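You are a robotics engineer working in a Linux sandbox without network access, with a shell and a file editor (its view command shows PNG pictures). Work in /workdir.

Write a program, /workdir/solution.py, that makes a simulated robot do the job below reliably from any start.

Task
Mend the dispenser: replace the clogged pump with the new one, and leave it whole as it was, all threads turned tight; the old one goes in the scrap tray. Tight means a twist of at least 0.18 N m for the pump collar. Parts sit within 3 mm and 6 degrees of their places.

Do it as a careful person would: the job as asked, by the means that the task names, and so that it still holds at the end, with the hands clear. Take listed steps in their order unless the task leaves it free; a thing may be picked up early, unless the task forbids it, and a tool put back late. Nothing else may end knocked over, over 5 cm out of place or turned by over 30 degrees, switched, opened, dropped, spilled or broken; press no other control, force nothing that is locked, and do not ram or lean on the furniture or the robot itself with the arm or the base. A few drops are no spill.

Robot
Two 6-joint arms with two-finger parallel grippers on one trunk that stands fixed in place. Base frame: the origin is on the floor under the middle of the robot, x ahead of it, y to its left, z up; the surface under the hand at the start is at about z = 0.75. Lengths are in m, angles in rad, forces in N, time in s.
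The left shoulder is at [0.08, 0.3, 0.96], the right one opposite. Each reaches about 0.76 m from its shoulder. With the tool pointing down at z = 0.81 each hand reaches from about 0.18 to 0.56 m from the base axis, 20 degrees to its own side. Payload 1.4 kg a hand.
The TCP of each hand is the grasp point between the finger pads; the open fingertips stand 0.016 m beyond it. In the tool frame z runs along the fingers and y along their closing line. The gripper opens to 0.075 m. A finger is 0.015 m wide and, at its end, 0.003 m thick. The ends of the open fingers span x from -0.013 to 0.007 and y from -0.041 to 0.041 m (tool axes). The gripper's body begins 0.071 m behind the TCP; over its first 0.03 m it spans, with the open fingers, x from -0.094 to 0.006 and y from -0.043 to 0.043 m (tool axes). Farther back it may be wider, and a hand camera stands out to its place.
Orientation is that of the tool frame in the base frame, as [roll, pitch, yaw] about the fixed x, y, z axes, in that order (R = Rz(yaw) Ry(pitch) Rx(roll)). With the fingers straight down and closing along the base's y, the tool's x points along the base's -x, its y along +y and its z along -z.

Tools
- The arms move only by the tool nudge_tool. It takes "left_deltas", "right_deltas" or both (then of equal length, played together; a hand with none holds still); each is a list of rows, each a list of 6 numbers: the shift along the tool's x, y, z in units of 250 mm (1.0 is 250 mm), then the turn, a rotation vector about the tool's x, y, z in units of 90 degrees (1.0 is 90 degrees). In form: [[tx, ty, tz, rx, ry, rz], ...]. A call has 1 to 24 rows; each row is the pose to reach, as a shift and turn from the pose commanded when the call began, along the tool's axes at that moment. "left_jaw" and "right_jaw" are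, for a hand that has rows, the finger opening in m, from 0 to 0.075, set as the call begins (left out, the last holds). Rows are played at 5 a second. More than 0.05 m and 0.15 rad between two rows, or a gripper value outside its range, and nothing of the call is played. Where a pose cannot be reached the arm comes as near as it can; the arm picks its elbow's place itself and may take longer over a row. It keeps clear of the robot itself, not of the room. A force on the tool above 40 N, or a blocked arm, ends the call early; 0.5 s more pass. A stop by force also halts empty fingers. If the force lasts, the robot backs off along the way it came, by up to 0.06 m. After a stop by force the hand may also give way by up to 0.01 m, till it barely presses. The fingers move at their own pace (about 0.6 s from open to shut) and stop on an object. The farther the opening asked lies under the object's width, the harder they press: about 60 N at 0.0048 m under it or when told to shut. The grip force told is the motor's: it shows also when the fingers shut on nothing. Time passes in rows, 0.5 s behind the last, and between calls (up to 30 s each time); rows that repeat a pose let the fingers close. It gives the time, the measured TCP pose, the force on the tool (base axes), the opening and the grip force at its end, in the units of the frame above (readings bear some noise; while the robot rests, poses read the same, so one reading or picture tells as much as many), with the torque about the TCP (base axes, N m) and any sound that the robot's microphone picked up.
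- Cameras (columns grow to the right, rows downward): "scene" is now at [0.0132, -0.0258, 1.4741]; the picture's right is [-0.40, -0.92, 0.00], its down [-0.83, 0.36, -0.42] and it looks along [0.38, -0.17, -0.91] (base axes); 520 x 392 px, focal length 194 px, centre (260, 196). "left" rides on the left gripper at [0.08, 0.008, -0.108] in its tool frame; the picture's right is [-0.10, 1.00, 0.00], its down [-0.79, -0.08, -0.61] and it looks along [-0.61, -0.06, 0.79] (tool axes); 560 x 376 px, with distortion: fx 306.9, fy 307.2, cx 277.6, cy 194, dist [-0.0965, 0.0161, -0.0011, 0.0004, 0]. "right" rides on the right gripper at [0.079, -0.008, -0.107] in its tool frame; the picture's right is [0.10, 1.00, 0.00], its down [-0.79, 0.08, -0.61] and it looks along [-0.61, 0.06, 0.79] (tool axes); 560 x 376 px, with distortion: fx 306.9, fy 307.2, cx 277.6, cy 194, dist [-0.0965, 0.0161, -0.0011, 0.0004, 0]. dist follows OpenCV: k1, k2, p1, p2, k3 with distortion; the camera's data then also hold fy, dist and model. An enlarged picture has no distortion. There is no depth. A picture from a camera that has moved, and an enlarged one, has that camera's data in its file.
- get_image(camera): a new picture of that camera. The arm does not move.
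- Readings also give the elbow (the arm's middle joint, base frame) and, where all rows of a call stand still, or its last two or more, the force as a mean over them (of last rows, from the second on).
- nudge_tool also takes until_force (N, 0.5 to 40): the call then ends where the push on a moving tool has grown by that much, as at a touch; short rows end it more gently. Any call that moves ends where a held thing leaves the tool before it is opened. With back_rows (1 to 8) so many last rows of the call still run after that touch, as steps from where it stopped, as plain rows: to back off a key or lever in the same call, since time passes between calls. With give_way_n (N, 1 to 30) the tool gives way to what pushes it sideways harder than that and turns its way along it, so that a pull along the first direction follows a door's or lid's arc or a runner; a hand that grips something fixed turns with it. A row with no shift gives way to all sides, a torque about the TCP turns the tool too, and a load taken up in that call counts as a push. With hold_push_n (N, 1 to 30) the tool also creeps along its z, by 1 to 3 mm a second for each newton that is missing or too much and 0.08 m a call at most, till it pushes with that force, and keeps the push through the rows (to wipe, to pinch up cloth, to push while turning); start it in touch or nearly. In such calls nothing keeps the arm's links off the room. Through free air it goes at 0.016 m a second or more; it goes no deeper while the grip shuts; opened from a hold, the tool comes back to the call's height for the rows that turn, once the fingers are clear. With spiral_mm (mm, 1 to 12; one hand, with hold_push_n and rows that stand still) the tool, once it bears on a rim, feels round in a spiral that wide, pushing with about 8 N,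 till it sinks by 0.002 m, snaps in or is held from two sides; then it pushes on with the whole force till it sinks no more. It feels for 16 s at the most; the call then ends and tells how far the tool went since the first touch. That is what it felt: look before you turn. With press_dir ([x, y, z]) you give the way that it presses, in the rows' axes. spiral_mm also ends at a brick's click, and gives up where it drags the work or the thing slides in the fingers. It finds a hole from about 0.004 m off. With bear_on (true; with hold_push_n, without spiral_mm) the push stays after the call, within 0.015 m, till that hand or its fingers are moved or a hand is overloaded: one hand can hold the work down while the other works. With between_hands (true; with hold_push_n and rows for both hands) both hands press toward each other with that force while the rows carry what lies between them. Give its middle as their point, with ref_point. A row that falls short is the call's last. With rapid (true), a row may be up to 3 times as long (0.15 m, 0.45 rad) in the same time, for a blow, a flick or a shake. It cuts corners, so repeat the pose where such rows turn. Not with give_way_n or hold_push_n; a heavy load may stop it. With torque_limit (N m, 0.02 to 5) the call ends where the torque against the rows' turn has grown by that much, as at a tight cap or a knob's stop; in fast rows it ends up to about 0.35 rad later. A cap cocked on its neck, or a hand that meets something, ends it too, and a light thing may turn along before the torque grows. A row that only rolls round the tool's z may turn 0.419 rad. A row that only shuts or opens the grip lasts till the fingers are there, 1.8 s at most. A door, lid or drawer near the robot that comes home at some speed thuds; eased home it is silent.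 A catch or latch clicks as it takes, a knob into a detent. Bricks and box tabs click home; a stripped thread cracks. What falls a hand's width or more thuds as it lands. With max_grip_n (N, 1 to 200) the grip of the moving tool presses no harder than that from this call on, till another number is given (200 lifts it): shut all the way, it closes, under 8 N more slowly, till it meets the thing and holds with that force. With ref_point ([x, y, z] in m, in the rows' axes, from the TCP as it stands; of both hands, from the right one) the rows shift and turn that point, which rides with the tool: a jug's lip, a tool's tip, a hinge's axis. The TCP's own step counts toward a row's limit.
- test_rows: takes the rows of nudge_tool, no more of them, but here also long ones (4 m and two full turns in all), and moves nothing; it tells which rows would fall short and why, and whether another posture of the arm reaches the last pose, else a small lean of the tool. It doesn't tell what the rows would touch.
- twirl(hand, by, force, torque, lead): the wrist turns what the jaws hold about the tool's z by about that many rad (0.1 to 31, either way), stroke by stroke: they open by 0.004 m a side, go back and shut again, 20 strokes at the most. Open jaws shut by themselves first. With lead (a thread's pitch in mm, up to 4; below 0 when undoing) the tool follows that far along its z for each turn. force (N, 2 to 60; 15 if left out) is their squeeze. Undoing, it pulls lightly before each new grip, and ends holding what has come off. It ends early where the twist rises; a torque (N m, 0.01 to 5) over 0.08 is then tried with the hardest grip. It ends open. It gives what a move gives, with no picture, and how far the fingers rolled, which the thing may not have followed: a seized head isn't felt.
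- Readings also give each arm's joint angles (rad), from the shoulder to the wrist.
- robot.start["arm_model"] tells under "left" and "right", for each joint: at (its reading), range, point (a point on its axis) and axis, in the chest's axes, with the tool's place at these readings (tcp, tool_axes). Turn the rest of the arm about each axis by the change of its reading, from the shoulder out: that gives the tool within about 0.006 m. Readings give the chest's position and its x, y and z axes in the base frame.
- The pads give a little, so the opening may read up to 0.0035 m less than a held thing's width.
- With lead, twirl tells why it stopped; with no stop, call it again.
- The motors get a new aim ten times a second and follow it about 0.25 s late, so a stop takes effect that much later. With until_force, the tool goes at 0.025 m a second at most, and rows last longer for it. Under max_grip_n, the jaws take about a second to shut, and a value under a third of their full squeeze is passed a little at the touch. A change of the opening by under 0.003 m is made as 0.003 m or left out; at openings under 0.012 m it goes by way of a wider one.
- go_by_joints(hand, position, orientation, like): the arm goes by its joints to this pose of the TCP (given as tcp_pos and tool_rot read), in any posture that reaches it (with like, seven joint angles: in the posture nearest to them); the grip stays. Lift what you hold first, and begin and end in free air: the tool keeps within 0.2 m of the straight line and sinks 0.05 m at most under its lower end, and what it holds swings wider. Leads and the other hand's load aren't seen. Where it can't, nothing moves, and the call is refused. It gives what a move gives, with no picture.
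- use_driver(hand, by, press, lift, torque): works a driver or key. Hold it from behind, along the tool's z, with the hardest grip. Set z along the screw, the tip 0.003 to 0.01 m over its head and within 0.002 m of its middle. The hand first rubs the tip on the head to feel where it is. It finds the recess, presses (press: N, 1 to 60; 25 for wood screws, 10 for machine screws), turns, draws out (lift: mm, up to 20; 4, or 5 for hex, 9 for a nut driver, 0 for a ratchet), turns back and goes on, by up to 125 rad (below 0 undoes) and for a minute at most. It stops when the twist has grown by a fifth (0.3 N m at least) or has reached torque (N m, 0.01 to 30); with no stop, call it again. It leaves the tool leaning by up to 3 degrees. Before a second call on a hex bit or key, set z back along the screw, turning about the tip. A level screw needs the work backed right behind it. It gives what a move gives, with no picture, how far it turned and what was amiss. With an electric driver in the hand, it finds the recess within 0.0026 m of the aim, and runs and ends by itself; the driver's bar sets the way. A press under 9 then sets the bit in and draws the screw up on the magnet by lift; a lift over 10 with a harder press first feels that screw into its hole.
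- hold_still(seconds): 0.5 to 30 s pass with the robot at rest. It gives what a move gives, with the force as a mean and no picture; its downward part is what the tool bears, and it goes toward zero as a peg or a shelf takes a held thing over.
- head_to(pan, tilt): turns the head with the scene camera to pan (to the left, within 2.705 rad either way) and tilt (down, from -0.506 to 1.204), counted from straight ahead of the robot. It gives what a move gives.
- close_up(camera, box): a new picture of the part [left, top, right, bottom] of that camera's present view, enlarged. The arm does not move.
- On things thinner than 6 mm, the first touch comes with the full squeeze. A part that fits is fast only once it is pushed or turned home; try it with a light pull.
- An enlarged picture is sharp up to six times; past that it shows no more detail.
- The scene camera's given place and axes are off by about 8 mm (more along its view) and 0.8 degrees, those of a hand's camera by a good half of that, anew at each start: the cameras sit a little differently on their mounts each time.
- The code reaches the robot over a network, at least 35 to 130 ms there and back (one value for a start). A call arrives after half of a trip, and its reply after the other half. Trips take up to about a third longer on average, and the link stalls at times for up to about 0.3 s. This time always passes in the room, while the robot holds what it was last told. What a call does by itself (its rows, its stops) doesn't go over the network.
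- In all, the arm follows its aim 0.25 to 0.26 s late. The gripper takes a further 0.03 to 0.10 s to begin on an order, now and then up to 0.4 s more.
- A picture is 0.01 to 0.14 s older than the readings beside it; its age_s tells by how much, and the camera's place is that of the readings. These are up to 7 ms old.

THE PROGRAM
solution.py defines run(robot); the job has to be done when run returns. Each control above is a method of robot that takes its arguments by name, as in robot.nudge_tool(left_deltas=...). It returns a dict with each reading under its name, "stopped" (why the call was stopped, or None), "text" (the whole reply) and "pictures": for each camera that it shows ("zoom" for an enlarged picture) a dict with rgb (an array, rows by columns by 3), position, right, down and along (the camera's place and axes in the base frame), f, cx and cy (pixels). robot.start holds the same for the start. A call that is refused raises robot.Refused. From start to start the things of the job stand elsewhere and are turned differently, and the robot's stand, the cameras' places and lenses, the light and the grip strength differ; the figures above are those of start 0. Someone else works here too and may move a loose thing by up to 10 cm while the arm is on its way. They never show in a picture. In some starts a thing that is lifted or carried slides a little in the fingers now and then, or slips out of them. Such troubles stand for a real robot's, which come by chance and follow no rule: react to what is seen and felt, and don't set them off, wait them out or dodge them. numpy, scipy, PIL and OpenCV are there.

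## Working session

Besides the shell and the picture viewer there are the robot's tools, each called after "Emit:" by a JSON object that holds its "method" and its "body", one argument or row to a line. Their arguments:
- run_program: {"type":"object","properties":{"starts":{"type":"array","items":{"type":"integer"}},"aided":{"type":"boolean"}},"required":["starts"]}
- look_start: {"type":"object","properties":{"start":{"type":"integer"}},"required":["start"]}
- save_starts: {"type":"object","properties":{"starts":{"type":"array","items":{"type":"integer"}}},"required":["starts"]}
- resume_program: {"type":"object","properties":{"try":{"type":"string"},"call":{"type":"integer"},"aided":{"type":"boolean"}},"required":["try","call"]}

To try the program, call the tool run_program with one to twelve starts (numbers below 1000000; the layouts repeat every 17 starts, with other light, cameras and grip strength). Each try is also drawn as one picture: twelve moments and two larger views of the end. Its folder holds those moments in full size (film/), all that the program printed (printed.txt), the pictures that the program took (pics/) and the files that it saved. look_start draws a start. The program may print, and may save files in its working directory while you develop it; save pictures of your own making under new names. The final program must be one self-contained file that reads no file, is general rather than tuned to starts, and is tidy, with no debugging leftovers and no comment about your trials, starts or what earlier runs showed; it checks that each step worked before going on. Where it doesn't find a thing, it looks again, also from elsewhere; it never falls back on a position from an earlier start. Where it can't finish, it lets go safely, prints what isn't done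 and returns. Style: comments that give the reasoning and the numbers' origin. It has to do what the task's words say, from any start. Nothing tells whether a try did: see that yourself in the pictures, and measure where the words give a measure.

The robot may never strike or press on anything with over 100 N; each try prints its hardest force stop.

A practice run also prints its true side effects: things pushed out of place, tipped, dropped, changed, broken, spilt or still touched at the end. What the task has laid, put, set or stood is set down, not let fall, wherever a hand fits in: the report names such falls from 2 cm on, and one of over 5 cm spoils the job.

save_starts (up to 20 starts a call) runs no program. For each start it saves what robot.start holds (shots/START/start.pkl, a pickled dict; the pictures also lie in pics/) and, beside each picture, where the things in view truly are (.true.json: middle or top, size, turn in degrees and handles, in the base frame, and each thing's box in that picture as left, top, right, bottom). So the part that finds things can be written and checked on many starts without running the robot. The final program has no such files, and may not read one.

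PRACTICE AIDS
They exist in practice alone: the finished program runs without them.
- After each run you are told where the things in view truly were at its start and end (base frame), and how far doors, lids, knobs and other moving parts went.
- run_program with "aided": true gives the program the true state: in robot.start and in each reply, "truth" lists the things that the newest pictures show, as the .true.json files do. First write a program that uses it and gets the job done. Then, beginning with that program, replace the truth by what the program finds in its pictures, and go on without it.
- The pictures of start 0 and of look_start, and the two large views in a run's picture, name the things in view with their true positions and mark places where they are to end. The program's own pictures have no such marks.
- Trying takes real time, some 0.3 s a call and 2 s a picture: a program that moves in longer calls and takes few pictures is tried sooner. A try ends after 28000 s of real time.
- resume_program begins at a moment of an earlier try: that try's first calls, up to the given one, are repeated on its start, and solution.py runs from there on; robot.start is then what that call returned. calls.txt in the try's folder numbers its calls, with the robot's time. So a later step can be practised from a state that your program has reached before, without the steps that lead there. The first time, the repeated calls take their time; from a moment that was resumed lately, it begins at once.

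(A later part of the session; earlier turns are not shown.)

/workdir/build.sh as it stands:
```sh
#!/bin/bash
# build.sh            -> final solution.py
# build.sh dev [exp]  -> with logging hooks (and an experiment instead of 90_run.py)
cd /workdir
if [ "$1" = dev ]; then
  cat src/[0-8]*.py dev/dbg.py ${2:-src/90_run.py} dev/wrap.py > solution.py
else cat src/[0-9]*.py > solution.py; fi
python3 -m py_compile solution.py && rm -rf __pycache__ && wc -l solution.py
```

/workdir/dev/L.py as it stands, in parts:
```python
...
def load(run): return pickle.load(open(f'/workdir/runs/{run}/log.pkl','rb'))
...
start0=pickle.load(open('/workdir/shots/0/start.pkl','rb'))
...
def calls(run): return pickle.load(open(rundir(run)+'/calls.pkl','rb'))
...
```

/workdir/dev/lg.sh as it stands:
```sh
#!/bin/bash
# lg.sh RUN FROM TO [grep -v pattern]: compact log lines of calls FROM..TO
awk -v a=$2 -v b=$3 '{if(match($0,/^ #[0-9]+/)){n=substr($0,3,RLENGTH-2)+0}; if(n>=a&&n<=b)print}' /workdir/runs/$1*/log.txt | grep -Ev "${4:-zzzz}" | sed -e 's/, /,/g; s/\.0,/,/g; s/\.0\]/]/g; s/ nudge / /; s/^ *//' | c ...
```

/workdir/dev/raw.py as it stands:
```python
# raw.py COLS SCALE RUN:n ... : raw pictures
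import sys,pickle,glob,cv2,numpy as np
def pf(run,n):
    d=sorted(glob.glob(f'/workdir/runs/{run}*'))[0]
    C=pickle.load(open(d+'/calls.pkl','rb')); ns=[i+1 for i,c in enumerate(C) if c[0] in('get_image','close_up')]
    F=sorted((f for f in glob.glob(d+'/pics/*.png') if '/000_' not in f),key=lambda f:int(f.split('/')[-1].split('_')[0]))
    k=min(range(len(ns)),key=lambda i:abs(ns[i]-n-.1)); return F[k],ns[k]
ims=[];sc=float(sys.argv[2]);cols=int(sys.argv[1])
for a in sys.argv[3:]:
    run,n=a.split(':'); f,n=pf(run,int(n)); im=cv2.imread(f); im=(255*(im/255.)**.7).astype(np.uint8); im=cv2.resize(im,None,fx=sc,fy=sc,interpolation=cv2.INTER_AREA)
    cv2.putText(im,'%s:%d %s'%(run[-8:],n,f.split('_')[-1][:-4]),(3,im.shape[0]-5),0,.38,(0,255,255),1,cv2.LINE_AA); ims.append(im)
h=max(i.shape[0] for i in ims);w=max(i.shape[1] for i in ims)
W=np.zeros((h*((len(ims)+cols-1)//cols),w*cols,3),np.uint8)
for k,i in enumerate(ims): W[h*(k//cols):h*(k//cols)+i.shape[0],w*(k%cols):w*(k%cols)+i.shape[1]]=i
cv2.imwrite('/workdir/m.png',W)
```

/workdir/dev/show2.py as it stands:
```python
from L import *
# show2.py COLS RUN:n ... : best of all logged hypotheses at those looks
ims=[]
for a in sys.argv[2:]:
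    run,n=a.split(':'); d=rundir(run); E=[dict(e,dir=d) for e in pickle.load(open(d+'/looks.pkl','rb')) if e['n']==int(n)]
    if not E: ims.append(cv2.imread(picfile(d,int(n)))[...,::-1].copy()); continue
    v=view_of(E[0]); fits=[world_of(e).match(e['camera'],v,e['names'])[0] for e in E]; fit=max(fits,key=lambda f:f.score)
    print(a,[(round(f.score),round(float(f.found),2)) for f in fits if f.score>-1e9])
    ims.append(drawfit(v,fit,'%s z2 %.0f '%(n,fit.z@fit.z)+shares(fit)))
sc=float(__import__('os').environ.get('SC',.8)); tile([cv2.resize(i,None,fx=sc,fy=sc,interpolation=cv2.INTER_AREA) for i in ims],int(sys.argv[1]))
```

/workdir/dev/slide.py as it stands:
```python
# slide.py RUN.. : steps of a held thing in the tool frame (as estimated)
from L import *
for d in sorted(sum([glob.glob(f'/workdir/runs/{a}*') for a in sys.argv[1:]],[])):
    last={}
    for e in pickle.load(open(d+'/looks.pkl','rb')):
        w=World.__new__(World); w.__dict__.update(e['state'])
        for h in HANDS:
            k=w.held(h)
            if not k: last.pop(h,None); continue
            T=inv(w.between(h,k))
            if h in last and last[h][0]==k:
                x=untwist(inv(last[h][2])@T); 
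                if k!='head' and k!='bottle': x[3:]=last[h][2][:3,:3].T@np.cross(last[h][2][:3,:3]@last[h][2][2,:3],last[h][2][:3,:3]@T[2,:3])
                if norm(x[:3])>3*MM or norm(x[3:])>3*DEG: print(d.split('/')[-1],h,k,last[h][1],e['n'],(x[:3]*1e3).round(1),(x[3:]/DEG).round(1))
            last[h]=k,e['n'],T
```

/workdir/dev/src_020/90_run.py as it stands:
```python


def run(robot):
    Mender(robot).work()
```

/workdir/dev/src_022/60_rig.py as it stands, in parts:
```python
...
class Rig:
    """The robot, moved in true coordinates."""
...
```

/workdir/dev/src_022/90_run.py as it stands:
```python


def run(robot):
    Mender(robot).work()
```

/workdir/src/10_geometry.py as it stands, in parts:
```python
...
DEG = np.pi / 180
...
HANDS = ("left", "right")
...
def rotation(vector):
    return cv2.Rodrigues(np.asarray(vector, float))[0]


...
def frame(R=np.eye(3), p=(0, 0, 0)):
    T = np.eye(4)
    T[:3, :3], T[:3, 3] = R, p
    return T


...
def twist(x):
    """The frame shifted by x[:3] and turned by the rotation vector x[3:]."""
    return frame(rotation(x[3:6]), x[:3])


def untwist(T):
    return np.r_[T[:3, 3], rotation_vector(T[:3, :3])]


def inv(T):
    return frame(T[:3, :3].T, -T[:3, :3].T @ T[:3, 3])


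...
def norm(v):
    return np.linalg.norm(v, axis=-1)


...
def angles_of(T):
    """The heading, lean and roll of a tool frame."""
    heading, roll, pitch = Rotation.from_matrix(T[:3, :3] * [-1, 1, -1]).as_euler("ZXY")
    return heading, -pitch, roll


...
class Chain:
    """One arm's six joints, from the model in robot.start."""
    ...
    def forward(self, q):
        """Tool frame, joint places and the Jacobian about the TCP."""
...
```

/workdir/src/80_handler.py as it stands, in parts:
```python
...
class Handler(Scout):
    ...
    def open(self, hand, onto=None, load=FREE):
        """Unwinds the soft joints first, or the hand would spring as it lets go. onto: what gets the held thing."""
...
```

View /workdir/runs/023_start11/film.png

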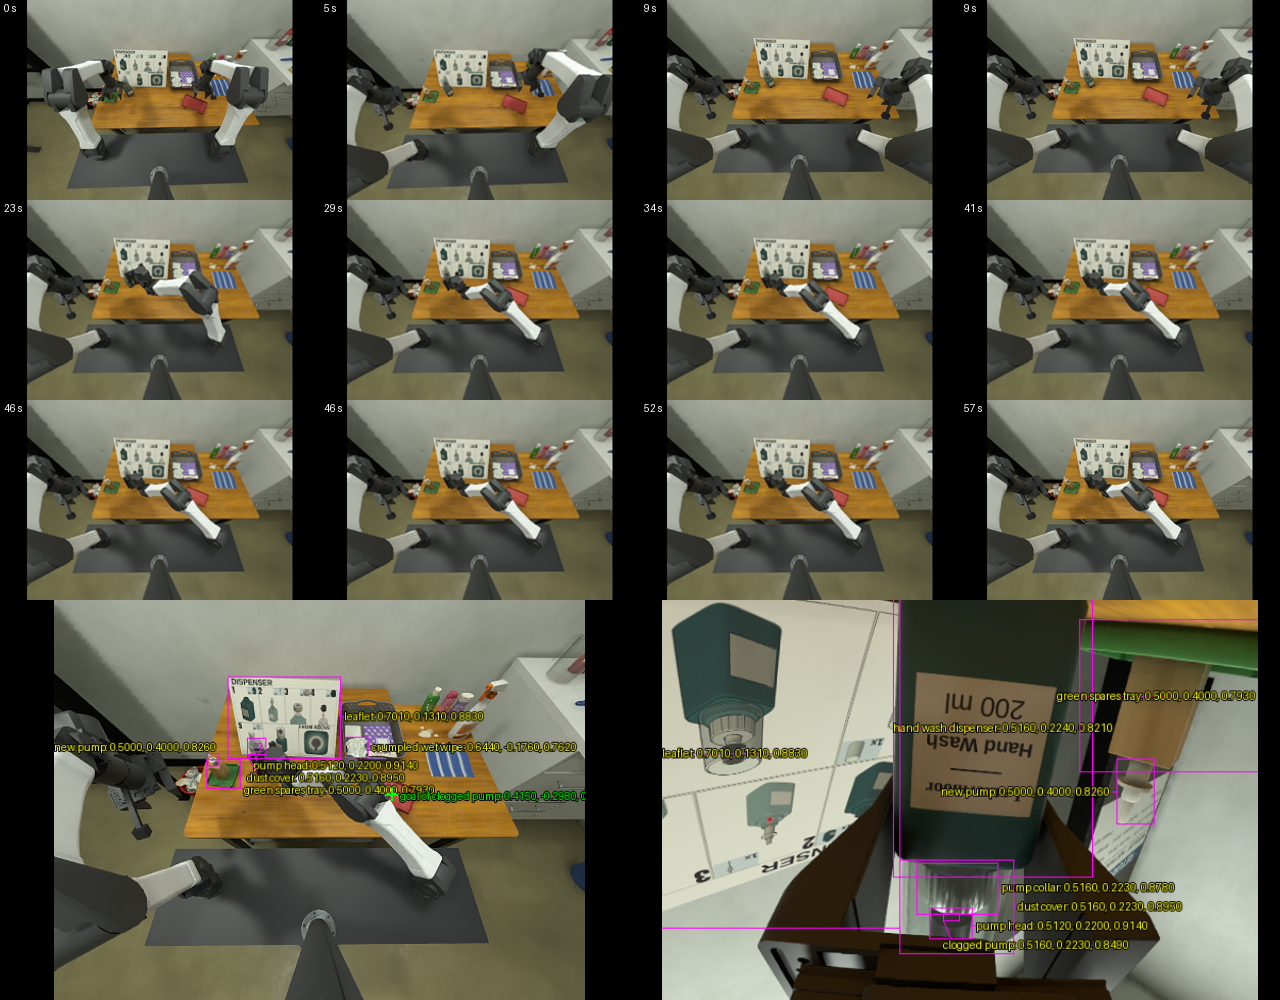

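```bash
cd /workdir/dev && cat > lag.py <<'E'
from L import *
rows=[]
for d in sorted(sum([glob.glob(f'/workdir/runs/{a}*') for a in sys.argv[1:]],[])):
    C=pickle.load(open(d+'/calls.pkl','rb')); aim={}
    def read(r,h):
        a,b,c=r[h+'_tool_rot']; return frame(rotation([0,0,c])@rotation([0,b,0])@rotation([a,0,0]),r[h+'_tcp_pos'])
    S=pickle.loads(min(pickle.load(open(d+'/states.pkl','rb')).items())[1]); aim=dict(S['own']['aim']); top=(0,)
    for i,(name,kw,r) in enumerate(C):
        if i<S['n'] or name!='nudge_tool': continue
        h='left' if 'left_deltas' in kw else 'right'; aim[h]=aim[h]@twist(np.array(kw[h+'_deltas'][-1])*Rig.ROW_UNITS)
        x=untwist(inv(aim[h])@read(r,h)); e=(norm(x[:3])*1e3,norm(x[3:])/DEG,i+1,h,r[h+'_contact_force'][2],round(norm(read(r,h)[:2,3]-[.06,.3 if h=='left' else -.3]),2))
        if r['stopped']: print('STOP',d[-12:],e); aim={k:read(r,k) for k in HANDS}
        else: top=max(top,e)
    rows.append((top,d[-12:]))
for t,d in sorted(rows)[::-1][:10]: print(d,np.round(t[:2],1),t[2:])
E
python3 lag.py 021 022 023; ./lg.sh 023_start12 96 122 | cut -c1-170
```

```text
STOP /023_start11 (np.float64(86.85917273148073), np.float64(12.943372009671238), 26, 'right', -1.2, np.float64(0.71))
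STOP /023_start11 (np.float64(80.17935635530628), np.float64(12.089151979736341), 28, 'right', -1.9, np.float64(0.7))
STOP /023_start11 (np.float64(71.09621226288634), np.float64(10.442924541708413), 31, 'right', -4.1, np.float64(0.69))
STOP /023_start11 (np.float64(63.50952777463749), np.float64(9.139972730236098), 34, 'right', -3.4, np.float64(0.69))
STOP /023_start11 (np.float64(68.61412832632249), np.float64(10.040132987091782), 37, 'right', -1.6, np.float64(0.69))
s/021_start8 [191.8  43. ] (644, 'left', -0.2, np.float64(0.31))
s/021_start3 [60.7 12.4] (713, 'left', 18.2, np.float64(0.34))
/022_start43 [59.9 11. ] (290, 'right', 5.5, np.float64(0.54))
_start100003 [59.7 10.9] (283, 'right', 6.3, np.float64(0.53))
/022_start38 [59.4 10.8] (273, 'right', 5.7, np.float64(0.53))
/023_start15 [59.2 11. ] (271, 'right', 8.0, np.float64(0.52))
/023_start13 [59.1 10.7] (274, 'right', 5.8, np.float64(0.52))
_start250017 [59. 11.] (281, 'right', 5.9, np.float64(0.53))
s/021_start5 [59.  10.9] (301, 'right', 4.0, np.float64(0.52))
_start912345 [59.  10.8] (292, 'right', 6.5, np.float64(0.52))
#96 t151 l 6x[0.1,-2.4,27.2,-0.3,-0.3,-0.1]  p [367.8,71.1,914.1] F [0.7,0.7,0.2] Mz -0.02 w 41.7 g 0 
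#97 look left x2.6 z2 1 bottle 0.55/58 old pump 0.29/7 collar 0.78/160 head 0.93/176
#97 look left x2.6 z2 0 bottle 0.59/58 old pump 0.43/7 collar 0.78/160 head 0.93/176
#97 look left x2.6 z2 0 bottle 0.59/58 old pump 0.43/7 collar 0.78/160 head 0.93/176
#98 t153 l 1x[1.6,-0.2,0.9,-0.1,0.5,-0.5]  p [366.9,71.5,912.2] F [-0.6,1.3,0.1] Mz 0.01 w 41.7 g 0 
#99 t155 l 1x[0,0,0,0,0,0] {'max_grip_n': 25,'left_jaw': 0.0} p [365.9,71.8,910.3] F [-4.1,2.5,-0.1] Mz -0.02 w 21.3 g 21 
#100 t156 l 2x[-6.2,2.8,-9.5,-0.9,-1.6,0.3]  p [367.5,71.5,914.9] F [-0.8,0.4,-0.8] Mz -0.01 w 21.3 g 21 
#101 t157 l 2x[-6.2,2.9,-7.2,-0.9,-1.5,0.1]  p [367.5,71.8,922.8] F [-1.2,1.3,-1.1] Mz -0.05 w 21.3 g 21 
#102 t159 l 6x[4.2,-3.8,-15.3,1.7,3.1,-0.3]  p [364.5,73.5,940.6] F [-0.4,0.2,-0.8] Mz 0.04 w 21.3 g 21 
#103 look left x2.6 z2 1 head 0.92/108
= head est [363.4,72.6,923.2] yaw 28 tilt 0.4
>> park head @103 t159
>> set_down left @103 t159
#104 t176 l 11x[143.8,156.4,135,-12.9,0.7,-53.3]  p [457.7,233.3,785.4] F [-1.5,-0.6,0.8] Mz -0.01 w 21.1 g 22 
#105 look left x2.6 z2 0 head 0.30/107
#105 look left x2.6 z2 0 head 0.42/102
#105 look left x2.6 z2 6 head 0.53/221
#106 t177 l 2x[-11.3,0.9,30.7,-0.6,0.8,3.6]  p [474.4,233.8,765.3] F [-3.1,0.2,4.7] Mz -0.01 w 21.1 g 22 
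#107 t178 l 1x[-0.5,-1.6,7.1,-0.2,-0.4,0.6]  p [474.5,232.9,764.6] F [-4.8,0.7,8.5] Mz 0.01 w 21.1 g 22 
#108 t179 l 1x[-0.3,-0.6,6.4,-0.3,-0.5,0.3]  p [474.8,232.2,764.1] F [-3.9,0.4,10.9] Mz 0.01 w 21.1 g 22 
#109 t180 l 1x[0.1,0,5.9,-0,-0.5,-0.4]  p [475.3,231.8,764.1] F [-1.2,-0.1,13.9] Mz -0.05 w 21.1 g 21 
#110 t181 l 2x[0.2,0.5,4,0.1,-0.3,-0.3]  p [475.8,233.3,763.3] F [-4.7,0.9,14.6] Mz 0.02 w 21.1 g 22 
#111 t182 l 2x[0.4,-1.2,3.9,0,-0.4,-0.2]  p [475.8,231.8,763.2] F [-4,-0.1,19.8] Mz -0.03 w 21.1 g 22 
>> withdraw  @111 t182
!! TROUBLE the head does not rest on the table [('park',1600),('set_down',1357)]
#112 t184 l 8x[-7.1,0.1,-54.6,0.5,2,0.2]  p [473.3,232.6,778.5] F [0,-0.4,0.3] Mz -0.02 w 21.1 g 22 
#113 look left x2.0 z2 0 head 0.53/169
#113 look left x2.0 z2 0 head 0.55/164
#113 look left x2.0 z2 0 head 0.54/166
#114 t188 l 15x[197.4,157.6,-262.8,-13.7,-11.6,-40.9]  p [260.4,421.9,999.6] F [0.5,0.2,-0.3] Mz 0.0 w 21.1 g 22 
#115 t191 r 9x[-51.2,10.2,4.6,-1.1,-8.8,4.6]  p [346.6,61.7,830] F [0.3,1.4,-0.2] Mz 0.0 w 57.3 g 33 
#116 t192 r 1x[0,0,0,0,0,0] {'right_jaw': 0.075} p [346.6,61.6,829.9] F [0.4,0.7,-0.6] Mz -0.02 w 75.0 g 0 
#117 t194 r 6x[1.7,2,-39.6,0,-0.2,0.6]  p [312.4,42.1,834.7] F [0.9,0.4,-0.9] Mz 0.0 w 75.0 g 0 
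#118 t200 r 24x[-124.6,-371.2,-327.1,46.9,47.3,42.1]  p [260.4,-418.4,1021] F [1.5,0.1,1.8] Mz -0.02 w 75.0 g 0 
#119 t201 r 3x[7,-0.7,18.7,0,0,-0]  p [260.9,-421.3,999.3] F [1.4,-0.4,-0.1] Mz -0.01 w 75.0 g 0 
>> survey  @119 t201
#120 t202 l 1x[-0,-0,0,0,0,-0]  p [260.6,421.9,1000.1] F [0.5,-0.4,-0.4] Mz 0.01 w 21.1 g 22 
#121 t202 r 1x[0,0,-0,-0,0,0]  p [260.9,-421.3,999.3] F [-0.8,-0.2,0.4] Mz 0.02 w 75.0 g 0 
#122 t204 head_ l  {'pan': 0,'tilt': 1.1} p [260.6,421.9,1000.1] F [0.2,0.2,0.5] Mz -0.01 w 21.1 g 22 
```

```bash
cd /workdir/dev && python3 raw.py 3 .62 023_start12:8 023_start12:71 023_start12:103 023_start12:105 023_start12:113 023_start12:124; ./lg.sh 023_start12 1 80 'look| [0-9]x' | cut -c1-150; grep -E '^    =' ../runs/023_start12/log.txt | head -12
```

```text
>> survey  @2 t3
#5 t9 head_ l  {'pan': 0,'tilt': 1.1} p [260.6,419.7,1000.3] F [1,0.4,0.9] Mz 0.04 w 75.0 g 0 
= bottle est [401.2,-106.2,750] yaw -50 tilt 0.0
= spares est [376.2,190.1,750] yaw 13 tilt 0.0
= scrap est [357.8,-482.3,750] yaw 80 tilt 0.0
>> take_off cover @10 t9
>> steady  @10 t9
>> carry_bottle  @10 t9
#11 t27 l 24x[202.2,-417.2,56.3,59.4,-35.6,56.4] {'left_jaw': 0.075} p [329.6,-21.5,865.7] F [-0.4,-1.4,2.8] Mz 0.06 w 75.0 g 0 
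#24 t43 l 10x[-68.5,0.6,-4.1,-0.1,-8.6,0.5]  p [393.3,-90.5,847.1] F [0.3,-0.3,-4.9] Mz 0.03 w 57.6 g 33 
>> set_down left @25 t43
#26 t47 l 16x[66.1,60.8,-148.2,-75.7,1.5,-24.3]  p [344,62,841.5] F [-0.5,1.6,-3.2] Mz 0.01 w 57.6 g 33 
#42 t68 l 23x[-224.5,358.5,60.3,-7.2,41.2,1.9]  p [258.1,421.3,999.4] F [0.8,-0.8,-0.9] Mz 0.06 w 74.6 g 0 
= bottle est [361.8,67.8,750] yaw 27 tilt 0.0
#43 t73 r 22x[228,398.1,3.7,-31.4,-15.6,-47.5] {'right_jaw': 0.075} p [282.1,26.8,902.8] F [0.6,-0.1,0.4] Mz -0.01 w 75.0 g 0 
#45 t78 r 15x[30.3,-22.9,78.9,1.9,-35,2.4] {'right_jaw': 0.075} p [308.3,33.6,834.2] F [-0.1,0,0.7] Mz -0.03 w 75.0 g 0 
= bottle est [372.8,70,750] yaw 29 tilt 0.0
#59 t95 l 14x[92.1,-328.6,-71.1,28.9,-0.2,53.4] {'left_jaw': 0.066} p [337.3,94.1,1007.6] F [-1.2,0.3,-0.2] Mz 0.01 w 66.0 g 0 
#71 t109 l 11x[-16,0.9,-70.6,-0.2,1.8,0.1]  p [367.7,71.8,998.6] F [-0.7,1.2,-1.4] Mz -0.02 w 52.5 g 27 
= cover est [368.4,70.4,929.1] yaw 28 tilt 0.6
>> park cover @72 t109
>> set_down left @72 t109
#73 t126 l 18x[157.9,211.5,127.9,-8.7,0.9,-31.1]  p [367.5,310.1,837.1] F [-0.3,-0.5,0.9] Mz -0.01 w 52.5 g 27 
    = bottle est [401.2, -106.2, 750.0] yaw -50 tilt 0.0
    = spares est [376.2, 190.1, 750.0] yaw 13 tilt 0.0
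    = scrap est [357.8, -482.3, 750.0] yaw 80 tilt 0.0
    = bottle est [361.8, 67.8, 750.0] yaw 27 tilt 0.0
    = bottle est [372.8, 70.0, 750.0] yaw 29 tilt 0.0
    = cover est [368.4, 70.4, 929.1] yaw 28 tilt 0.6
    = cover est [370.9, 308.3, 750.0] yaw 61 tilt 0.0
    = head est [367.3, 70.4, 893.0] yaw 26 tilt 0.0
    = bottle est [367.2, 70.3, 750.0] yaw 28 tilt 0.0
    = head est [363.4, 72.6, 923.2] yaw 28 tilt 0.4
    = bottle est [355.6, 71.8, 750.0] yaw 27 tilt 0.0
    = spares est [387.1, 203.8, 750.0] yaw 17 tilt 0.0
```

View /workdir/m.png

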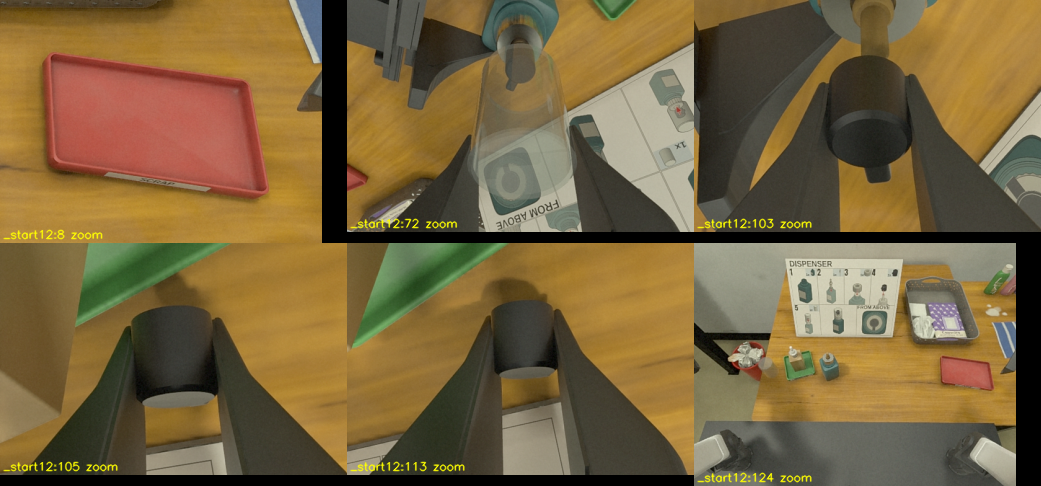

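```bash
cd /workdir/dev && ./lg.sh 023_start14 5 13 | cut -c1-150 | awk 'NR<40'; grep -n -B22 TROUBLE ../runs/023_start777001/log.txt | cut -c1-140 | head -26; python3 raw.py 2 .9 023_start14:7 023_start14:10 023_start777001:7 023_start777001:10
```

```text
#5 t9 head_ l  {'pan': 0,'tilt': 1.1} p [259.7,419.1,999.8] F [-0.1,0.5,0.9] Mz 0.01 w 74.9 g 0 
#8 look scene x3.8 z2 0 scrap 0.16/175
#8 look scene x3.8 z2 3 scrap 0.19/177
#8 look scene x3.8 z2 4 scrap 0.70/176
#8 look scene x3.8 z2 0 scrap 0.68/176
#8 look scene x3.8 z2 4 scrap 0.73/175
#8 look scene x3.8 z2 3 scrap 0.20/175
#9 look scene x4.5 z2 12 spares 0.33/194 new pump 0.89/87
#9 look scene x4.5 z2 15 spares 0.77/198 new pump 0.86/87
#9 look scene x4.5 z2 14 spares 0.75/199 new pump 0.85/87
#9 look scene x4.5 z2 14 spares 0.40/200 new pump 0.88/86
#9 look scene x4.5 z2 12 spares 0.21/189 new pump 0.89/87
#9 look scene x4.5 z2 13 spares 0.22/206 new pump 0.90/86
#10 look scene x4.5 z2 2 bottle 0.49/127 old pump 0.00/2 collar 0.76/80 head 0.30/70 cover 0.78/129
#10 look scene x4.5 z2 2 bottle 0.28/128 old pump 0.00/2 collar 0.74/81 head 0.44/72 cover 0.78/129
#10 look scene x4.5 z2 2 bottle 0.29/130 old pump 0.50/2 collar 0.79/81 head 0.43/72 cover 0.76/130
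#10 look scene x4.5 z2 2 bottle 0.29/130 old pump 0.50/2 collar 0.75/81 head 0.38/71 cover 0.76/130
#10 look scene x4.5 z2 2 bottle 0.32/128 old pump 0.00/2 collar 0.77/81 head 0.39/71 cover 0.74/129
#10 look scene x4.5 z2 2 bottle 0.38/127 old pump 0.00/2 collar 0.79/81 head 0.41/70 cover 0.81/129
#11 look scene x4.5 z2 10 bottle 0.12/150 old pump 0.50/4 collar 0.52/84 head 0.45/53 cover 0.28/104
#11 look scene x4.5 z2 10 bottle 0.14/150 old pump 0.75/4 collar 0.42/85 head 0.61/61 cover 0.26/109
#11 look scene x4.5 z2 9 bottle 0.13/151 old pump 0.20/5 collar 0.50/80 head 0.52/50 cover 0.37/103
#11 look scene x4.5 z2 11 bottle 0.23/155 old pump 0.00/7 collar 0.17/93 head 0.09/44 cover 0.22/73
#11 look scene x4.5 z2 10 bottle 0.13/148 old pump 0.50/4 collar 0.54/90 head 0.44/52 cover 0.27/110
#11 look scene x4.5 z2 12 bottle 0.12/148 old pump 0.50/4 collar 0.70/86 head 0.47/34 cover 0.21/109
#12 look scene x4.5 z2 0 bottle 0.03/161 old pump 0.50/2 collar 0.06/88 head 0.08/12 cover 0.04/114
#12 look scene x4.5 z2 0 bottle 0.01/162 old pump 0.00/2 collar 0.13/88 head 0.00/10 cover 0.04/112
#12 look scene x4.5 z2 0 bottle 0.01/163 old pump 0.00/2 collar 0.10/90 head 0.00/15 cover 0.07/112
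#12 look scene x4.5 z2 11 bottle 0.00/130 old pump 0.00/0 collar 0.05/38 head 0.00/61 cover 0.03/72
#12 look scene x4.5 z2 0 bottle 0.01/160 old pump 0.00/2 collar 0.10/87 head 0.05/21 cover 0.05/112
#12 look scene x4.5 z2 0 bottle 0.00/159 old pump 0.00/2 collar 0.10/89 head 0.04/25 cover 0.06/112
>> withdraw  @12 t9
!! TROUBLE the bottle is not to be seen []
#13 t22 l 1x[0,-0,-0,0,0,0]  p [259.6,419.1,999.7] F [0.6,-0.4,0.7] Mz 0.06 w 74.9 g 0 
16- #9 look scene x4.8 z2 2 spares 0.95/189 new pump 0.90/87
17- #9 look scene x4.8 z2 1 spares 0.51/206 new pump 0.88/85
18- #9 look scene x4.8 z2 7 spares 0.43/207 new pump 0.85/85
19- #10 look scene x4.8 z2 0 bottle 0.20/130 old pump 0.00/1 collar 0.81/81 head 0.68/74 cover 0.74/133
20- #10 look scene x4.8 z2 2 bottle 0.33/135 old pump 0.00/2 collar 0.85/86 head 0.67/75 cover 0.76/135
21- #10 look scene x4.8 z2 1 bottle 0.41/135 old pump 0.00/2 collar 0.88/88 head 0.55/76 cover 0.78/133
22- #10 look scene x4.8 z2 1 bottle 0.46/134 old pump 0.00/1 collar 0.82/89 head 0.63/75 cover 0.75/133
23- #10 look scene x4.8 z2 1 bottle 0.32/135 old pump 0.00/2 collar 0.84/88 head 0.59/74 cover 0.75/135
24- #10 look scene x4.8 z2 0 bottle 0.22/129 old pump 0.00/2 collar 0.82/88 head 0.69/74 cover 0.75/133
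25- #11 look scene x4.8 z2 17 bottle 0.22/149 old pump 0.00/4 collar 0.44/93 head 0.47/74 cover 0.22/110
26- #11 look scene x4.8 z2 10 bottle 0.03/145 old pump 1.00/2 collar 0.33/92 head 0.38/84 cover 0.36/118
27- #11 look scene x4.8 z2 10 bottle 0.06/148 old pump 1.00/2 collar 0.26/95 head 0.43/84 cover 0.31/117
28- #11 look scene x4.8 z2 10 bottle 0.04/148 old pump 0.67/3 collar 0.31/95 head 0.42/84 cover 0.30/118
29- #11 look scene x4.8 z2 9 bottle 0.06/148 old pump 0.67/3 collar 0.29/95 head 0.41/83 cover 0.28/121
30- #11 look scene x4.8 z2 15 bottle 0.11/152 old pump 0.00/4 collar 0.47/94 head 0.41/70 cover 0.18/114
31- #12 look scene x4.8 z2 9 bottle 0.03/148 old pump 0.00/1 collar 0.00/99 head 0.10/87 cover 0.07/132
32- #12 look scene x4.8 z2 9 bottle 0.04/152 old pump 0.00/2 collar 0.00/99 head 0.10/89 cover 0.10/132
33- #12 look scene x4.8 z2 9 bottle 0.03/151 old pump 0.00/2 collar 0.00/98 head 0.10/90 cover 0.10/134
34- #12 look scene x4.8 z2 9 bottle 0.01/152 old pump 0.00/2 collar 0.00/99 head 0.09/90 cover 0.08/131
35- #12 look scene x4.8 z2 25 bottle 0.12/152 old pump 0.00/4 collar 0.12/95 head 0.05/88 cover 0.09/120
36- #12 look scene x4.8 z2 11 bottle 0.01/150 old pump 0.00/3 collar 0.00/94 head 0.14/86 cover 0.04/126
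37->> withdraw  @12 t9
38:!! TROUBLE the bottle is not to be seen []
```

```bash
cd /workdir/dev && SC=1 python3 show2.py 3 023_start14:9 023_start14:10 023_start777001:10
```

```text
023_start14:9 [(34, 0.54), (76, 0.8), (74, 0.79), (40, 0.57), (20, 0.46), (23, 0.46)]
023_start14:10 [(51, 0.56), (42, 0.51), (40, 0.52), (37, 0.5), (39, 0.51), (52, 0.56)]
023_start777001:10 [(48, 0.54), (55, 0.6), (66, 0.61), (66, 0.63), (57, 0.57), (52, 0.56)]
```

View /workdir/m.png

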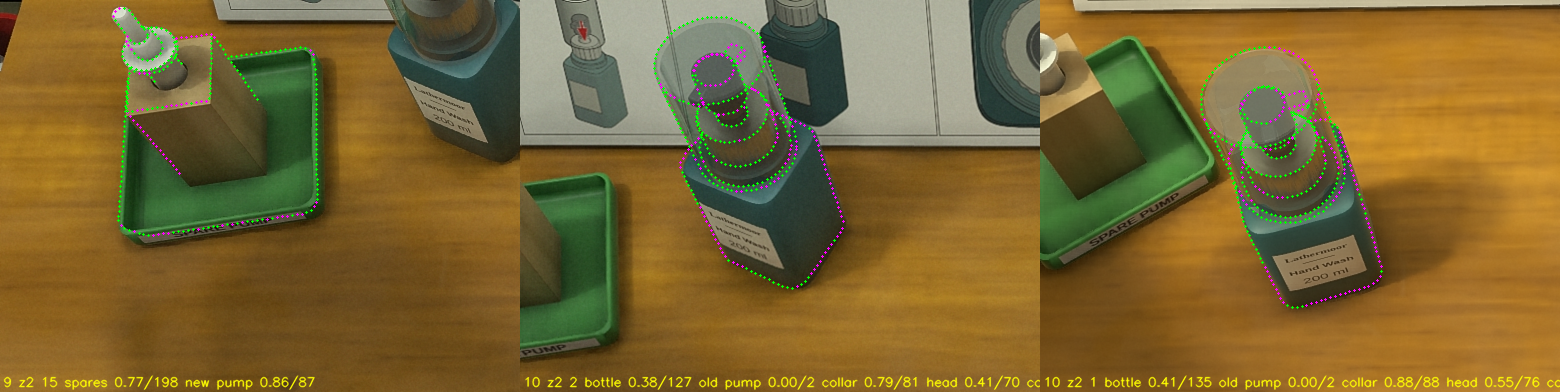

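```bash
cd /workdir
cat > dev/x2.py <<'E'
def run(robot):
    r=robot.start
    def show(tag,r): print(tag,r['right_tcp_pos'],np.round(r['right_tool_rot'],2).tolist(),r['right_contact_force'],r['stopped'] and r['stopped'][:60],[t['foot_top_z'][0] for t in r.get('truth',[]) if 'dispenser' in t['name']])
    show('start',r)
    for k in range(9):
        r=robot.nudge_tool(right_deltas=[[-0.04,0.0027,0,0,-0.0127,0.002]]); show(k,r)
    r=robot.hold_still(seconds=5); show('hold',r)
    r=robot.nudge_tool(right_deltas=[[0,0,-0.04*k,0,0,0] for k in range(1,11)]); show('back',r)
E
./build.sh dev dev/x2.py; sed -n '20,28p' runs/023_start11/calls.txt | cut -c1-100
```

```text
1934 solution.py
20 32.4 s nudge_tool
21 32.4 s close_up
22 33.6 s nudge_tool
23 34.4 s nudge_tool
24 35.2 s nudge_tool
25 37.2 s nudge_tool
26 40.7 s nudge_tool
27 41.5 s nudge_tool
28 44.2 s nudge_tool
```

Emit:
{"method": "resume_program", "body": {
  "try": "023_start11",
  "call": 25,
  "aided": true
}}

```text
start 11: the program ran to its end; ended at 53 s after 11 calls; force stops 0; side effects: disp bottle is still touched; picture: runs/024_start11/film.png
truly, at the start (base frame, m): hand wash dispenser middle [0.531, 0.244, 0.81], turned -48.0 degrees; pump head middle [0.528, 0.241, 0.904], turned -48.0 degrees; pump collar middle [0.531, 0.244, 0.867], turned -48.0 degrees; dust cover middle [0.531, 0.244, 0.884], turned -48.0 degrees; clogged pump middle [0.531, 0.244, 0.839], turned -48.0 degrees; disp scrap top [0.415, -0.298, 0.754], turned -118.0 degrees; scrap tray middle [0.415, -0.298, 0.759], turned -118.0 degrees; green spares tray middle [0.5, 0.4, 0.793], turned -96.0 degrees; crumpled wet wipe middle [0.644, -0.176, 0.762], its own corners [[0.578, -0.137, 0.778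], [0.61, -0.213, 0.753], [0.68, -0.23, 0.77], [0.669, -0.133, 0.753]], 54% lying open; fresh wet wipe middle [0.69, -0.291, 0.76], its own corners [[0.614, -0.272, 0.76], [0.615, -0.31, 0.76], [0.765, -0.31, 0.76], [0.764, -0.272, 0.76]], 65% lying open; pack of wet wipes middle [0.69, -0.292, 0.759]; leaflet middle [0.701, 0.131, 0.883], turned -93.0 degrees; plastic basket middle [0.723, -0.243, 0.788], turned -90.0 degrees; dish cloth middle [0.593, -0.592, 0.751], its own corners [[0.498, -0.493, 0.751], [0.493, -0.681, 0.751], [0.681, -0.688, 0.751], [0.687, -0.5, 0.751]], 100% lying open; folded wet wipe middle [0.758, -0.17, 0.755], its own corners [[0.725, -0.132, 0.753], [0.724, -0.132, 0.753], [0.725, -0.133, 0.754], [0.726, -0.132, 0.754]], 27% lying open
truly, at the end (base frame, m): hand wash dispenser middle [0.451, 0.161, 0.813], turned -49.0 degrees; new pump middle [0.5, 0.4, 0.826], turned -96.0 degrees; pump head middle [0.451, 0.165, 0.906], turned -49.0 degrees; pump collar middle [0.453, 0.165, 0.87], turned -49.0 degrees; dust cover middle [0.454, 0.166, 0.886], turned -49.0 degrees; clogged pump middle [0.452, 0.163, 0.841], turned -49.0 degrees; leaflet middle [0.701, 0.131, 0.883], turned -93.0 degrees; green spares tray middle [0.5, 0.4, 0.793], turned -96.0 degrees; crumpled wet wipe middle [0.644, -0.176, 0.762], its own corners [[0.578, -0.137, 0.778], [0.61, -0.213, 0.753], [0.68, -0.23, 0.77], [0.669, -0.133, 0.753]], 54% lying open
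start [0.5173, 0.245, 0.8477] [2.9, 1.42, -2.64] [3.3, 3.9, 0.5] None [0.75]
0 [0.5174, 0.2446, 0.8481] [2.9, 1.42, -2.65] [2.8, 3.6, -2.0] None [0.75]
1 [0.5163, 0.2429, 0.848] [2.9, 1.42, -2.65] [-1.8, -1.2, -0.1] None [0.75]
2 [0.516, 0.2417, 0.8484] [2.91, 1.42, -2.64] [1.0, 2.9, -1.9] None [0.75]
3 [0.515, 0.2419, 0.8487] [2.94, 1.41, -2.61] [0.7, 1.7, -0.8] None [0.75]
4 [0.5151, 0.2401, 0.8506] [2.93, 1.4, -2.62] [0.8, 1.9, -3.7] None [0.75]
5 [0.5135, 0.2381, 0.8471] [2.96, 1.39, -2.59] [0.2, -0.7, -0.5] stopped in row 1 (right hand): the arm was blocked; the comm [0.75]
6 [0.5132, 0.2375, 0.8485] [2.95, 1.4, -2.6] [2.9, 3.4, -2.5] None [0.75]
7 [0.5139, 0.2369, 0.8498] [2.93, 1.4, -2.62] [4.1, 5.7, -2.5] None [0.75]
8 [0.5133, 0.2362, 0.8498] [2.96, 1.39, -2.6] [-0.4, 1.1, -3.0] None [0.75]
hold [0.5132, 0.2361, 0.8494] [2.96, 1.39, -2.6] [0.2, 1.7, -2.5] None [0.75]
back [0.4369, 0.1654, 0.8498] [3.06, 1.35, -2.49] [1.6, 2.1, -4.2] None [0.75]
```

```bash
cd /workdir/dev && cat > lag2.py <<'E'
from L import *
for d in sorted(sum([glob.glob(f'/workdir/runs/{a}*') for a in sys.argv[1:]],[])):
    C=pickle.load(open(d+'/calls.pkl','rb')); aim={}
    def read(r,h):
        a,b,c=r[h+'_tool_rot']; return frame(rotation([0,0,c])@rotation([0,b,0])@rotation([a,0,0]),r[h+'_tcp_pos'])
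    S=pickle.loads(min(pickle.load(open(d+'/states.pkl','rb')).items())[1]); aim=dict(S['own']['aim']); H=[]
    for i,(name,kw,r) in enumerate(C):
        if i<S['n'] or name!='nudge_tool': continue
        h='left' if 'left_deltas' in kw else 'right'; aim[h]=aim[h]@twist(np.array(kw[h+'_deltas'][-1])*Rig.ROW_UNITS)
        x=untwist(inv(aim[h])@read(r,h)); H.append('%.0fmm/%.0fdeg/%.0fN'%(norm(x[:3])*1e3,norm(x[3:])/DEG,r[h+'_contact_force'][2]))
        if 'snap' in str(r.get('heard')): print(d[-12:],i+1,H[-4:],np.round(np.array(angles_of(read(r,h)))/DEG))
        if r['stopped']: aim={k:read(r,k) for k in HANDS}
E
python3 lag2.py 021 022 023
```

```text
s/021_start2 611 ['10mm/1deg/5N', '30mm/6deg/12N', '42mm/8deg/17N', '51mm/9deg/19N'] [-27.  12.   0.]
s/021_start3 609 ['5mm/0deg/3N', '9mm/1deg/7N', '29mm/6deg/11N', '38mm/7deg/17N'] [-26.  11.  -3.]
s/021_start3 713 ['8mm/0deg/9N', '37mm/8deg/11N', '50mm/10deg/16N', '61mm/12deg/18N'] [ 4. 18. -2.]
s/021_start7 681 ['11mm/1deg/6N', '30mm/6deg/12N', '40mm/8deg/16N', '48mm/9deg/20N'] [-22.  12.   0.]
/022_start34 622 ['12mm/1deg/6N', '34mm/6deg/12N', '45mm/8deg/16N', '56mm/10deg/21N'] [-33.  12.  -2.]
/022_start37 610 ['9mm/0deg/6N', '29mm/5deg/12N', '39mm/7deg/16N', '48mm/9deg/19N'] [-37.  11.  -3.]
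/022_start38 609 ['12mm/1deg/7N', '33mm/7deg/12N', '45mm/9deg/17N', '54mm/10deg/20N'] [-31.  14.  -0.]
/022_start39 616 ['12mm/1deg/8N', '32mm/6deg/13N', '43mm/8deg/18N', '52mm/10deg/21N'] [-23.  13.   0.]
/022_start42 641 ['12mm/1deg/3N', '34mm/6deg/12N', '46mm/8deg/17N', '56mm/9deg/20N'] [-57.  12.  -2.]
/022_start43 635 ['10mm/0deg/6N', '30mm/6deg/12N', '40mm/7deg/17N', '50mm/9deg/20N'] [-24.  12.  -0.]
/023_start10 648 ['9mm/0deg/6N', '30mm/5deg/11N', '40mm/7deg/18N', '49mm/9deg/20N'] [-16.  10.   1.]
/023_start16 637 ['9mm/1deg/5N', '28mm/5deg/14N', '37mm/6deg/16N', '45mm/8deg/22N'] [-26.   9.  -2.]
_start250017 637 ['11mm/0deg/8N', '31mm/6deg/12N', '41mm/8deg/16N', '50mm/9deg/22N'] [-25.  12.  -1.]
_start777001 655 ['8mm/1deg/6N', '28mm/5deg/13N', '37mm/6deg/18N', '46mm/7deg/20N'] [-26.   8.  -3.]
```

```bash
cd /workdir/dev && cat > lag3.py <<'E'
from L import *
ch={h:Chain(start0['arm_model'][h],np.array(start0['chest position'])) for h in HANDS}; out=[]
for d in sorted(sum([glob.glob(f'/workdir/runs/{a}*') for a in sys.argv[1:]],[])):
    C=pickle.load(open(d+'/calls.pkl','rb')); aim={}
    def read(r,h):
        a,b,c=r[h+'_tool_rot']; return frame(rotation([0,0,c])@rotation([0,b,0])@rotation([a,0,0]),r[h+'_tcp_pos'])
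    S=pickle.loads(min(pickle.load(open(d+'/states.pkl','rb')).items())[1]); aim=dict(S['own']['aim']); top=None
    for i,(name,kw,r) in enumerate(C):
        if i<S['n'] or name!='nudge_tool': continue
        h='left' if 'left_deltas' in kw else 'right'; aim[h]=aim[h]@twist(np.array(kw[h+'_deltas'][-1])*Rig.ROW_UNITS)
        T=read(r,h); x=aim[h][:3,3]-T[:3,3]
        if r[h+'_width']>.055 and r[h+'_grip_force']>15 and x[2]>.015:
            J=ch[h].forward(np.array(r[h+'_joint angles'])[Chain.JOINTS])[2]; sag=4.5*J[2]@(J[2]/Rig.STIFFNESS)
            top=max(top or (0,),(round(norm(x)*1e3),round(sag*1e3),h[0],round(norm(T[:2,3]-ch[h].base[:2]),2),round(angles_of(T)[1]/DEG)))
        elif top and r[h+'_grip_force']<5: out.append(top); top=None
        if r['stopped']: aim={k:read(r,k) for k in HANDS}
for t in sorted(out,key=lambda t:t[1]): print('%d/%d %s %.2f %d'%t,end=' | ')
E
python3 lag3.py 021 022 023
```

```text
21/23 r 0.47 67 | 21/23 r 0.47 68 | 25/23 r 0.47 68 | 37/28 r 0.40 57 | 38/34 r 0.51 58 | 35/35 r 0.46 70 | 47/37 l 0.51 58 | 37/37 r 0.51 69 | 42/39 r 0.47 71 | 45/39 r 0.52 67 | 39/41 r 0.53 77 | 41/41 l 0.52 68 | 39/41 r 0.53 80 | 39/41 r 0.53 80 | 40/42 r 0.52 80 | 47/42 l 0.52 69 | 38/42 r 0.53 81 | 39/42 r 0.53 82 | 39/43 r 0.54 82 | 41/43 r 0.54 82 | 42/44 r 0.55 84 | 46/44 l 0.52 72 | 44/44 r 0.54 83 | 46/45 r 0.61 82 | 43/45 r 0.58 77 | 46/50 r 0.57 82 | 48/51 r 0.58 83 | 47/52 r 0.60 78 | 51/52 r 0.66 81 | 46/52 r 0.65 81 | 49/52 r 0.58 83 | 49/53 r 0.62 79 | 50/53 r 0.61 81 | 51/53 r 0.60 79 | 52/53 r 0.60 79 | 52/54 r 0.62 79 | 53/54 r 0.62 80 | 53/55 r 0.61 82 | 51/55 r 0.61 82 | 80/62 r 0.70 79 | 71/62 r 0.69 81 | 64/62 r 0.69 82 | 87/63 r 0.71 78 | 
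```

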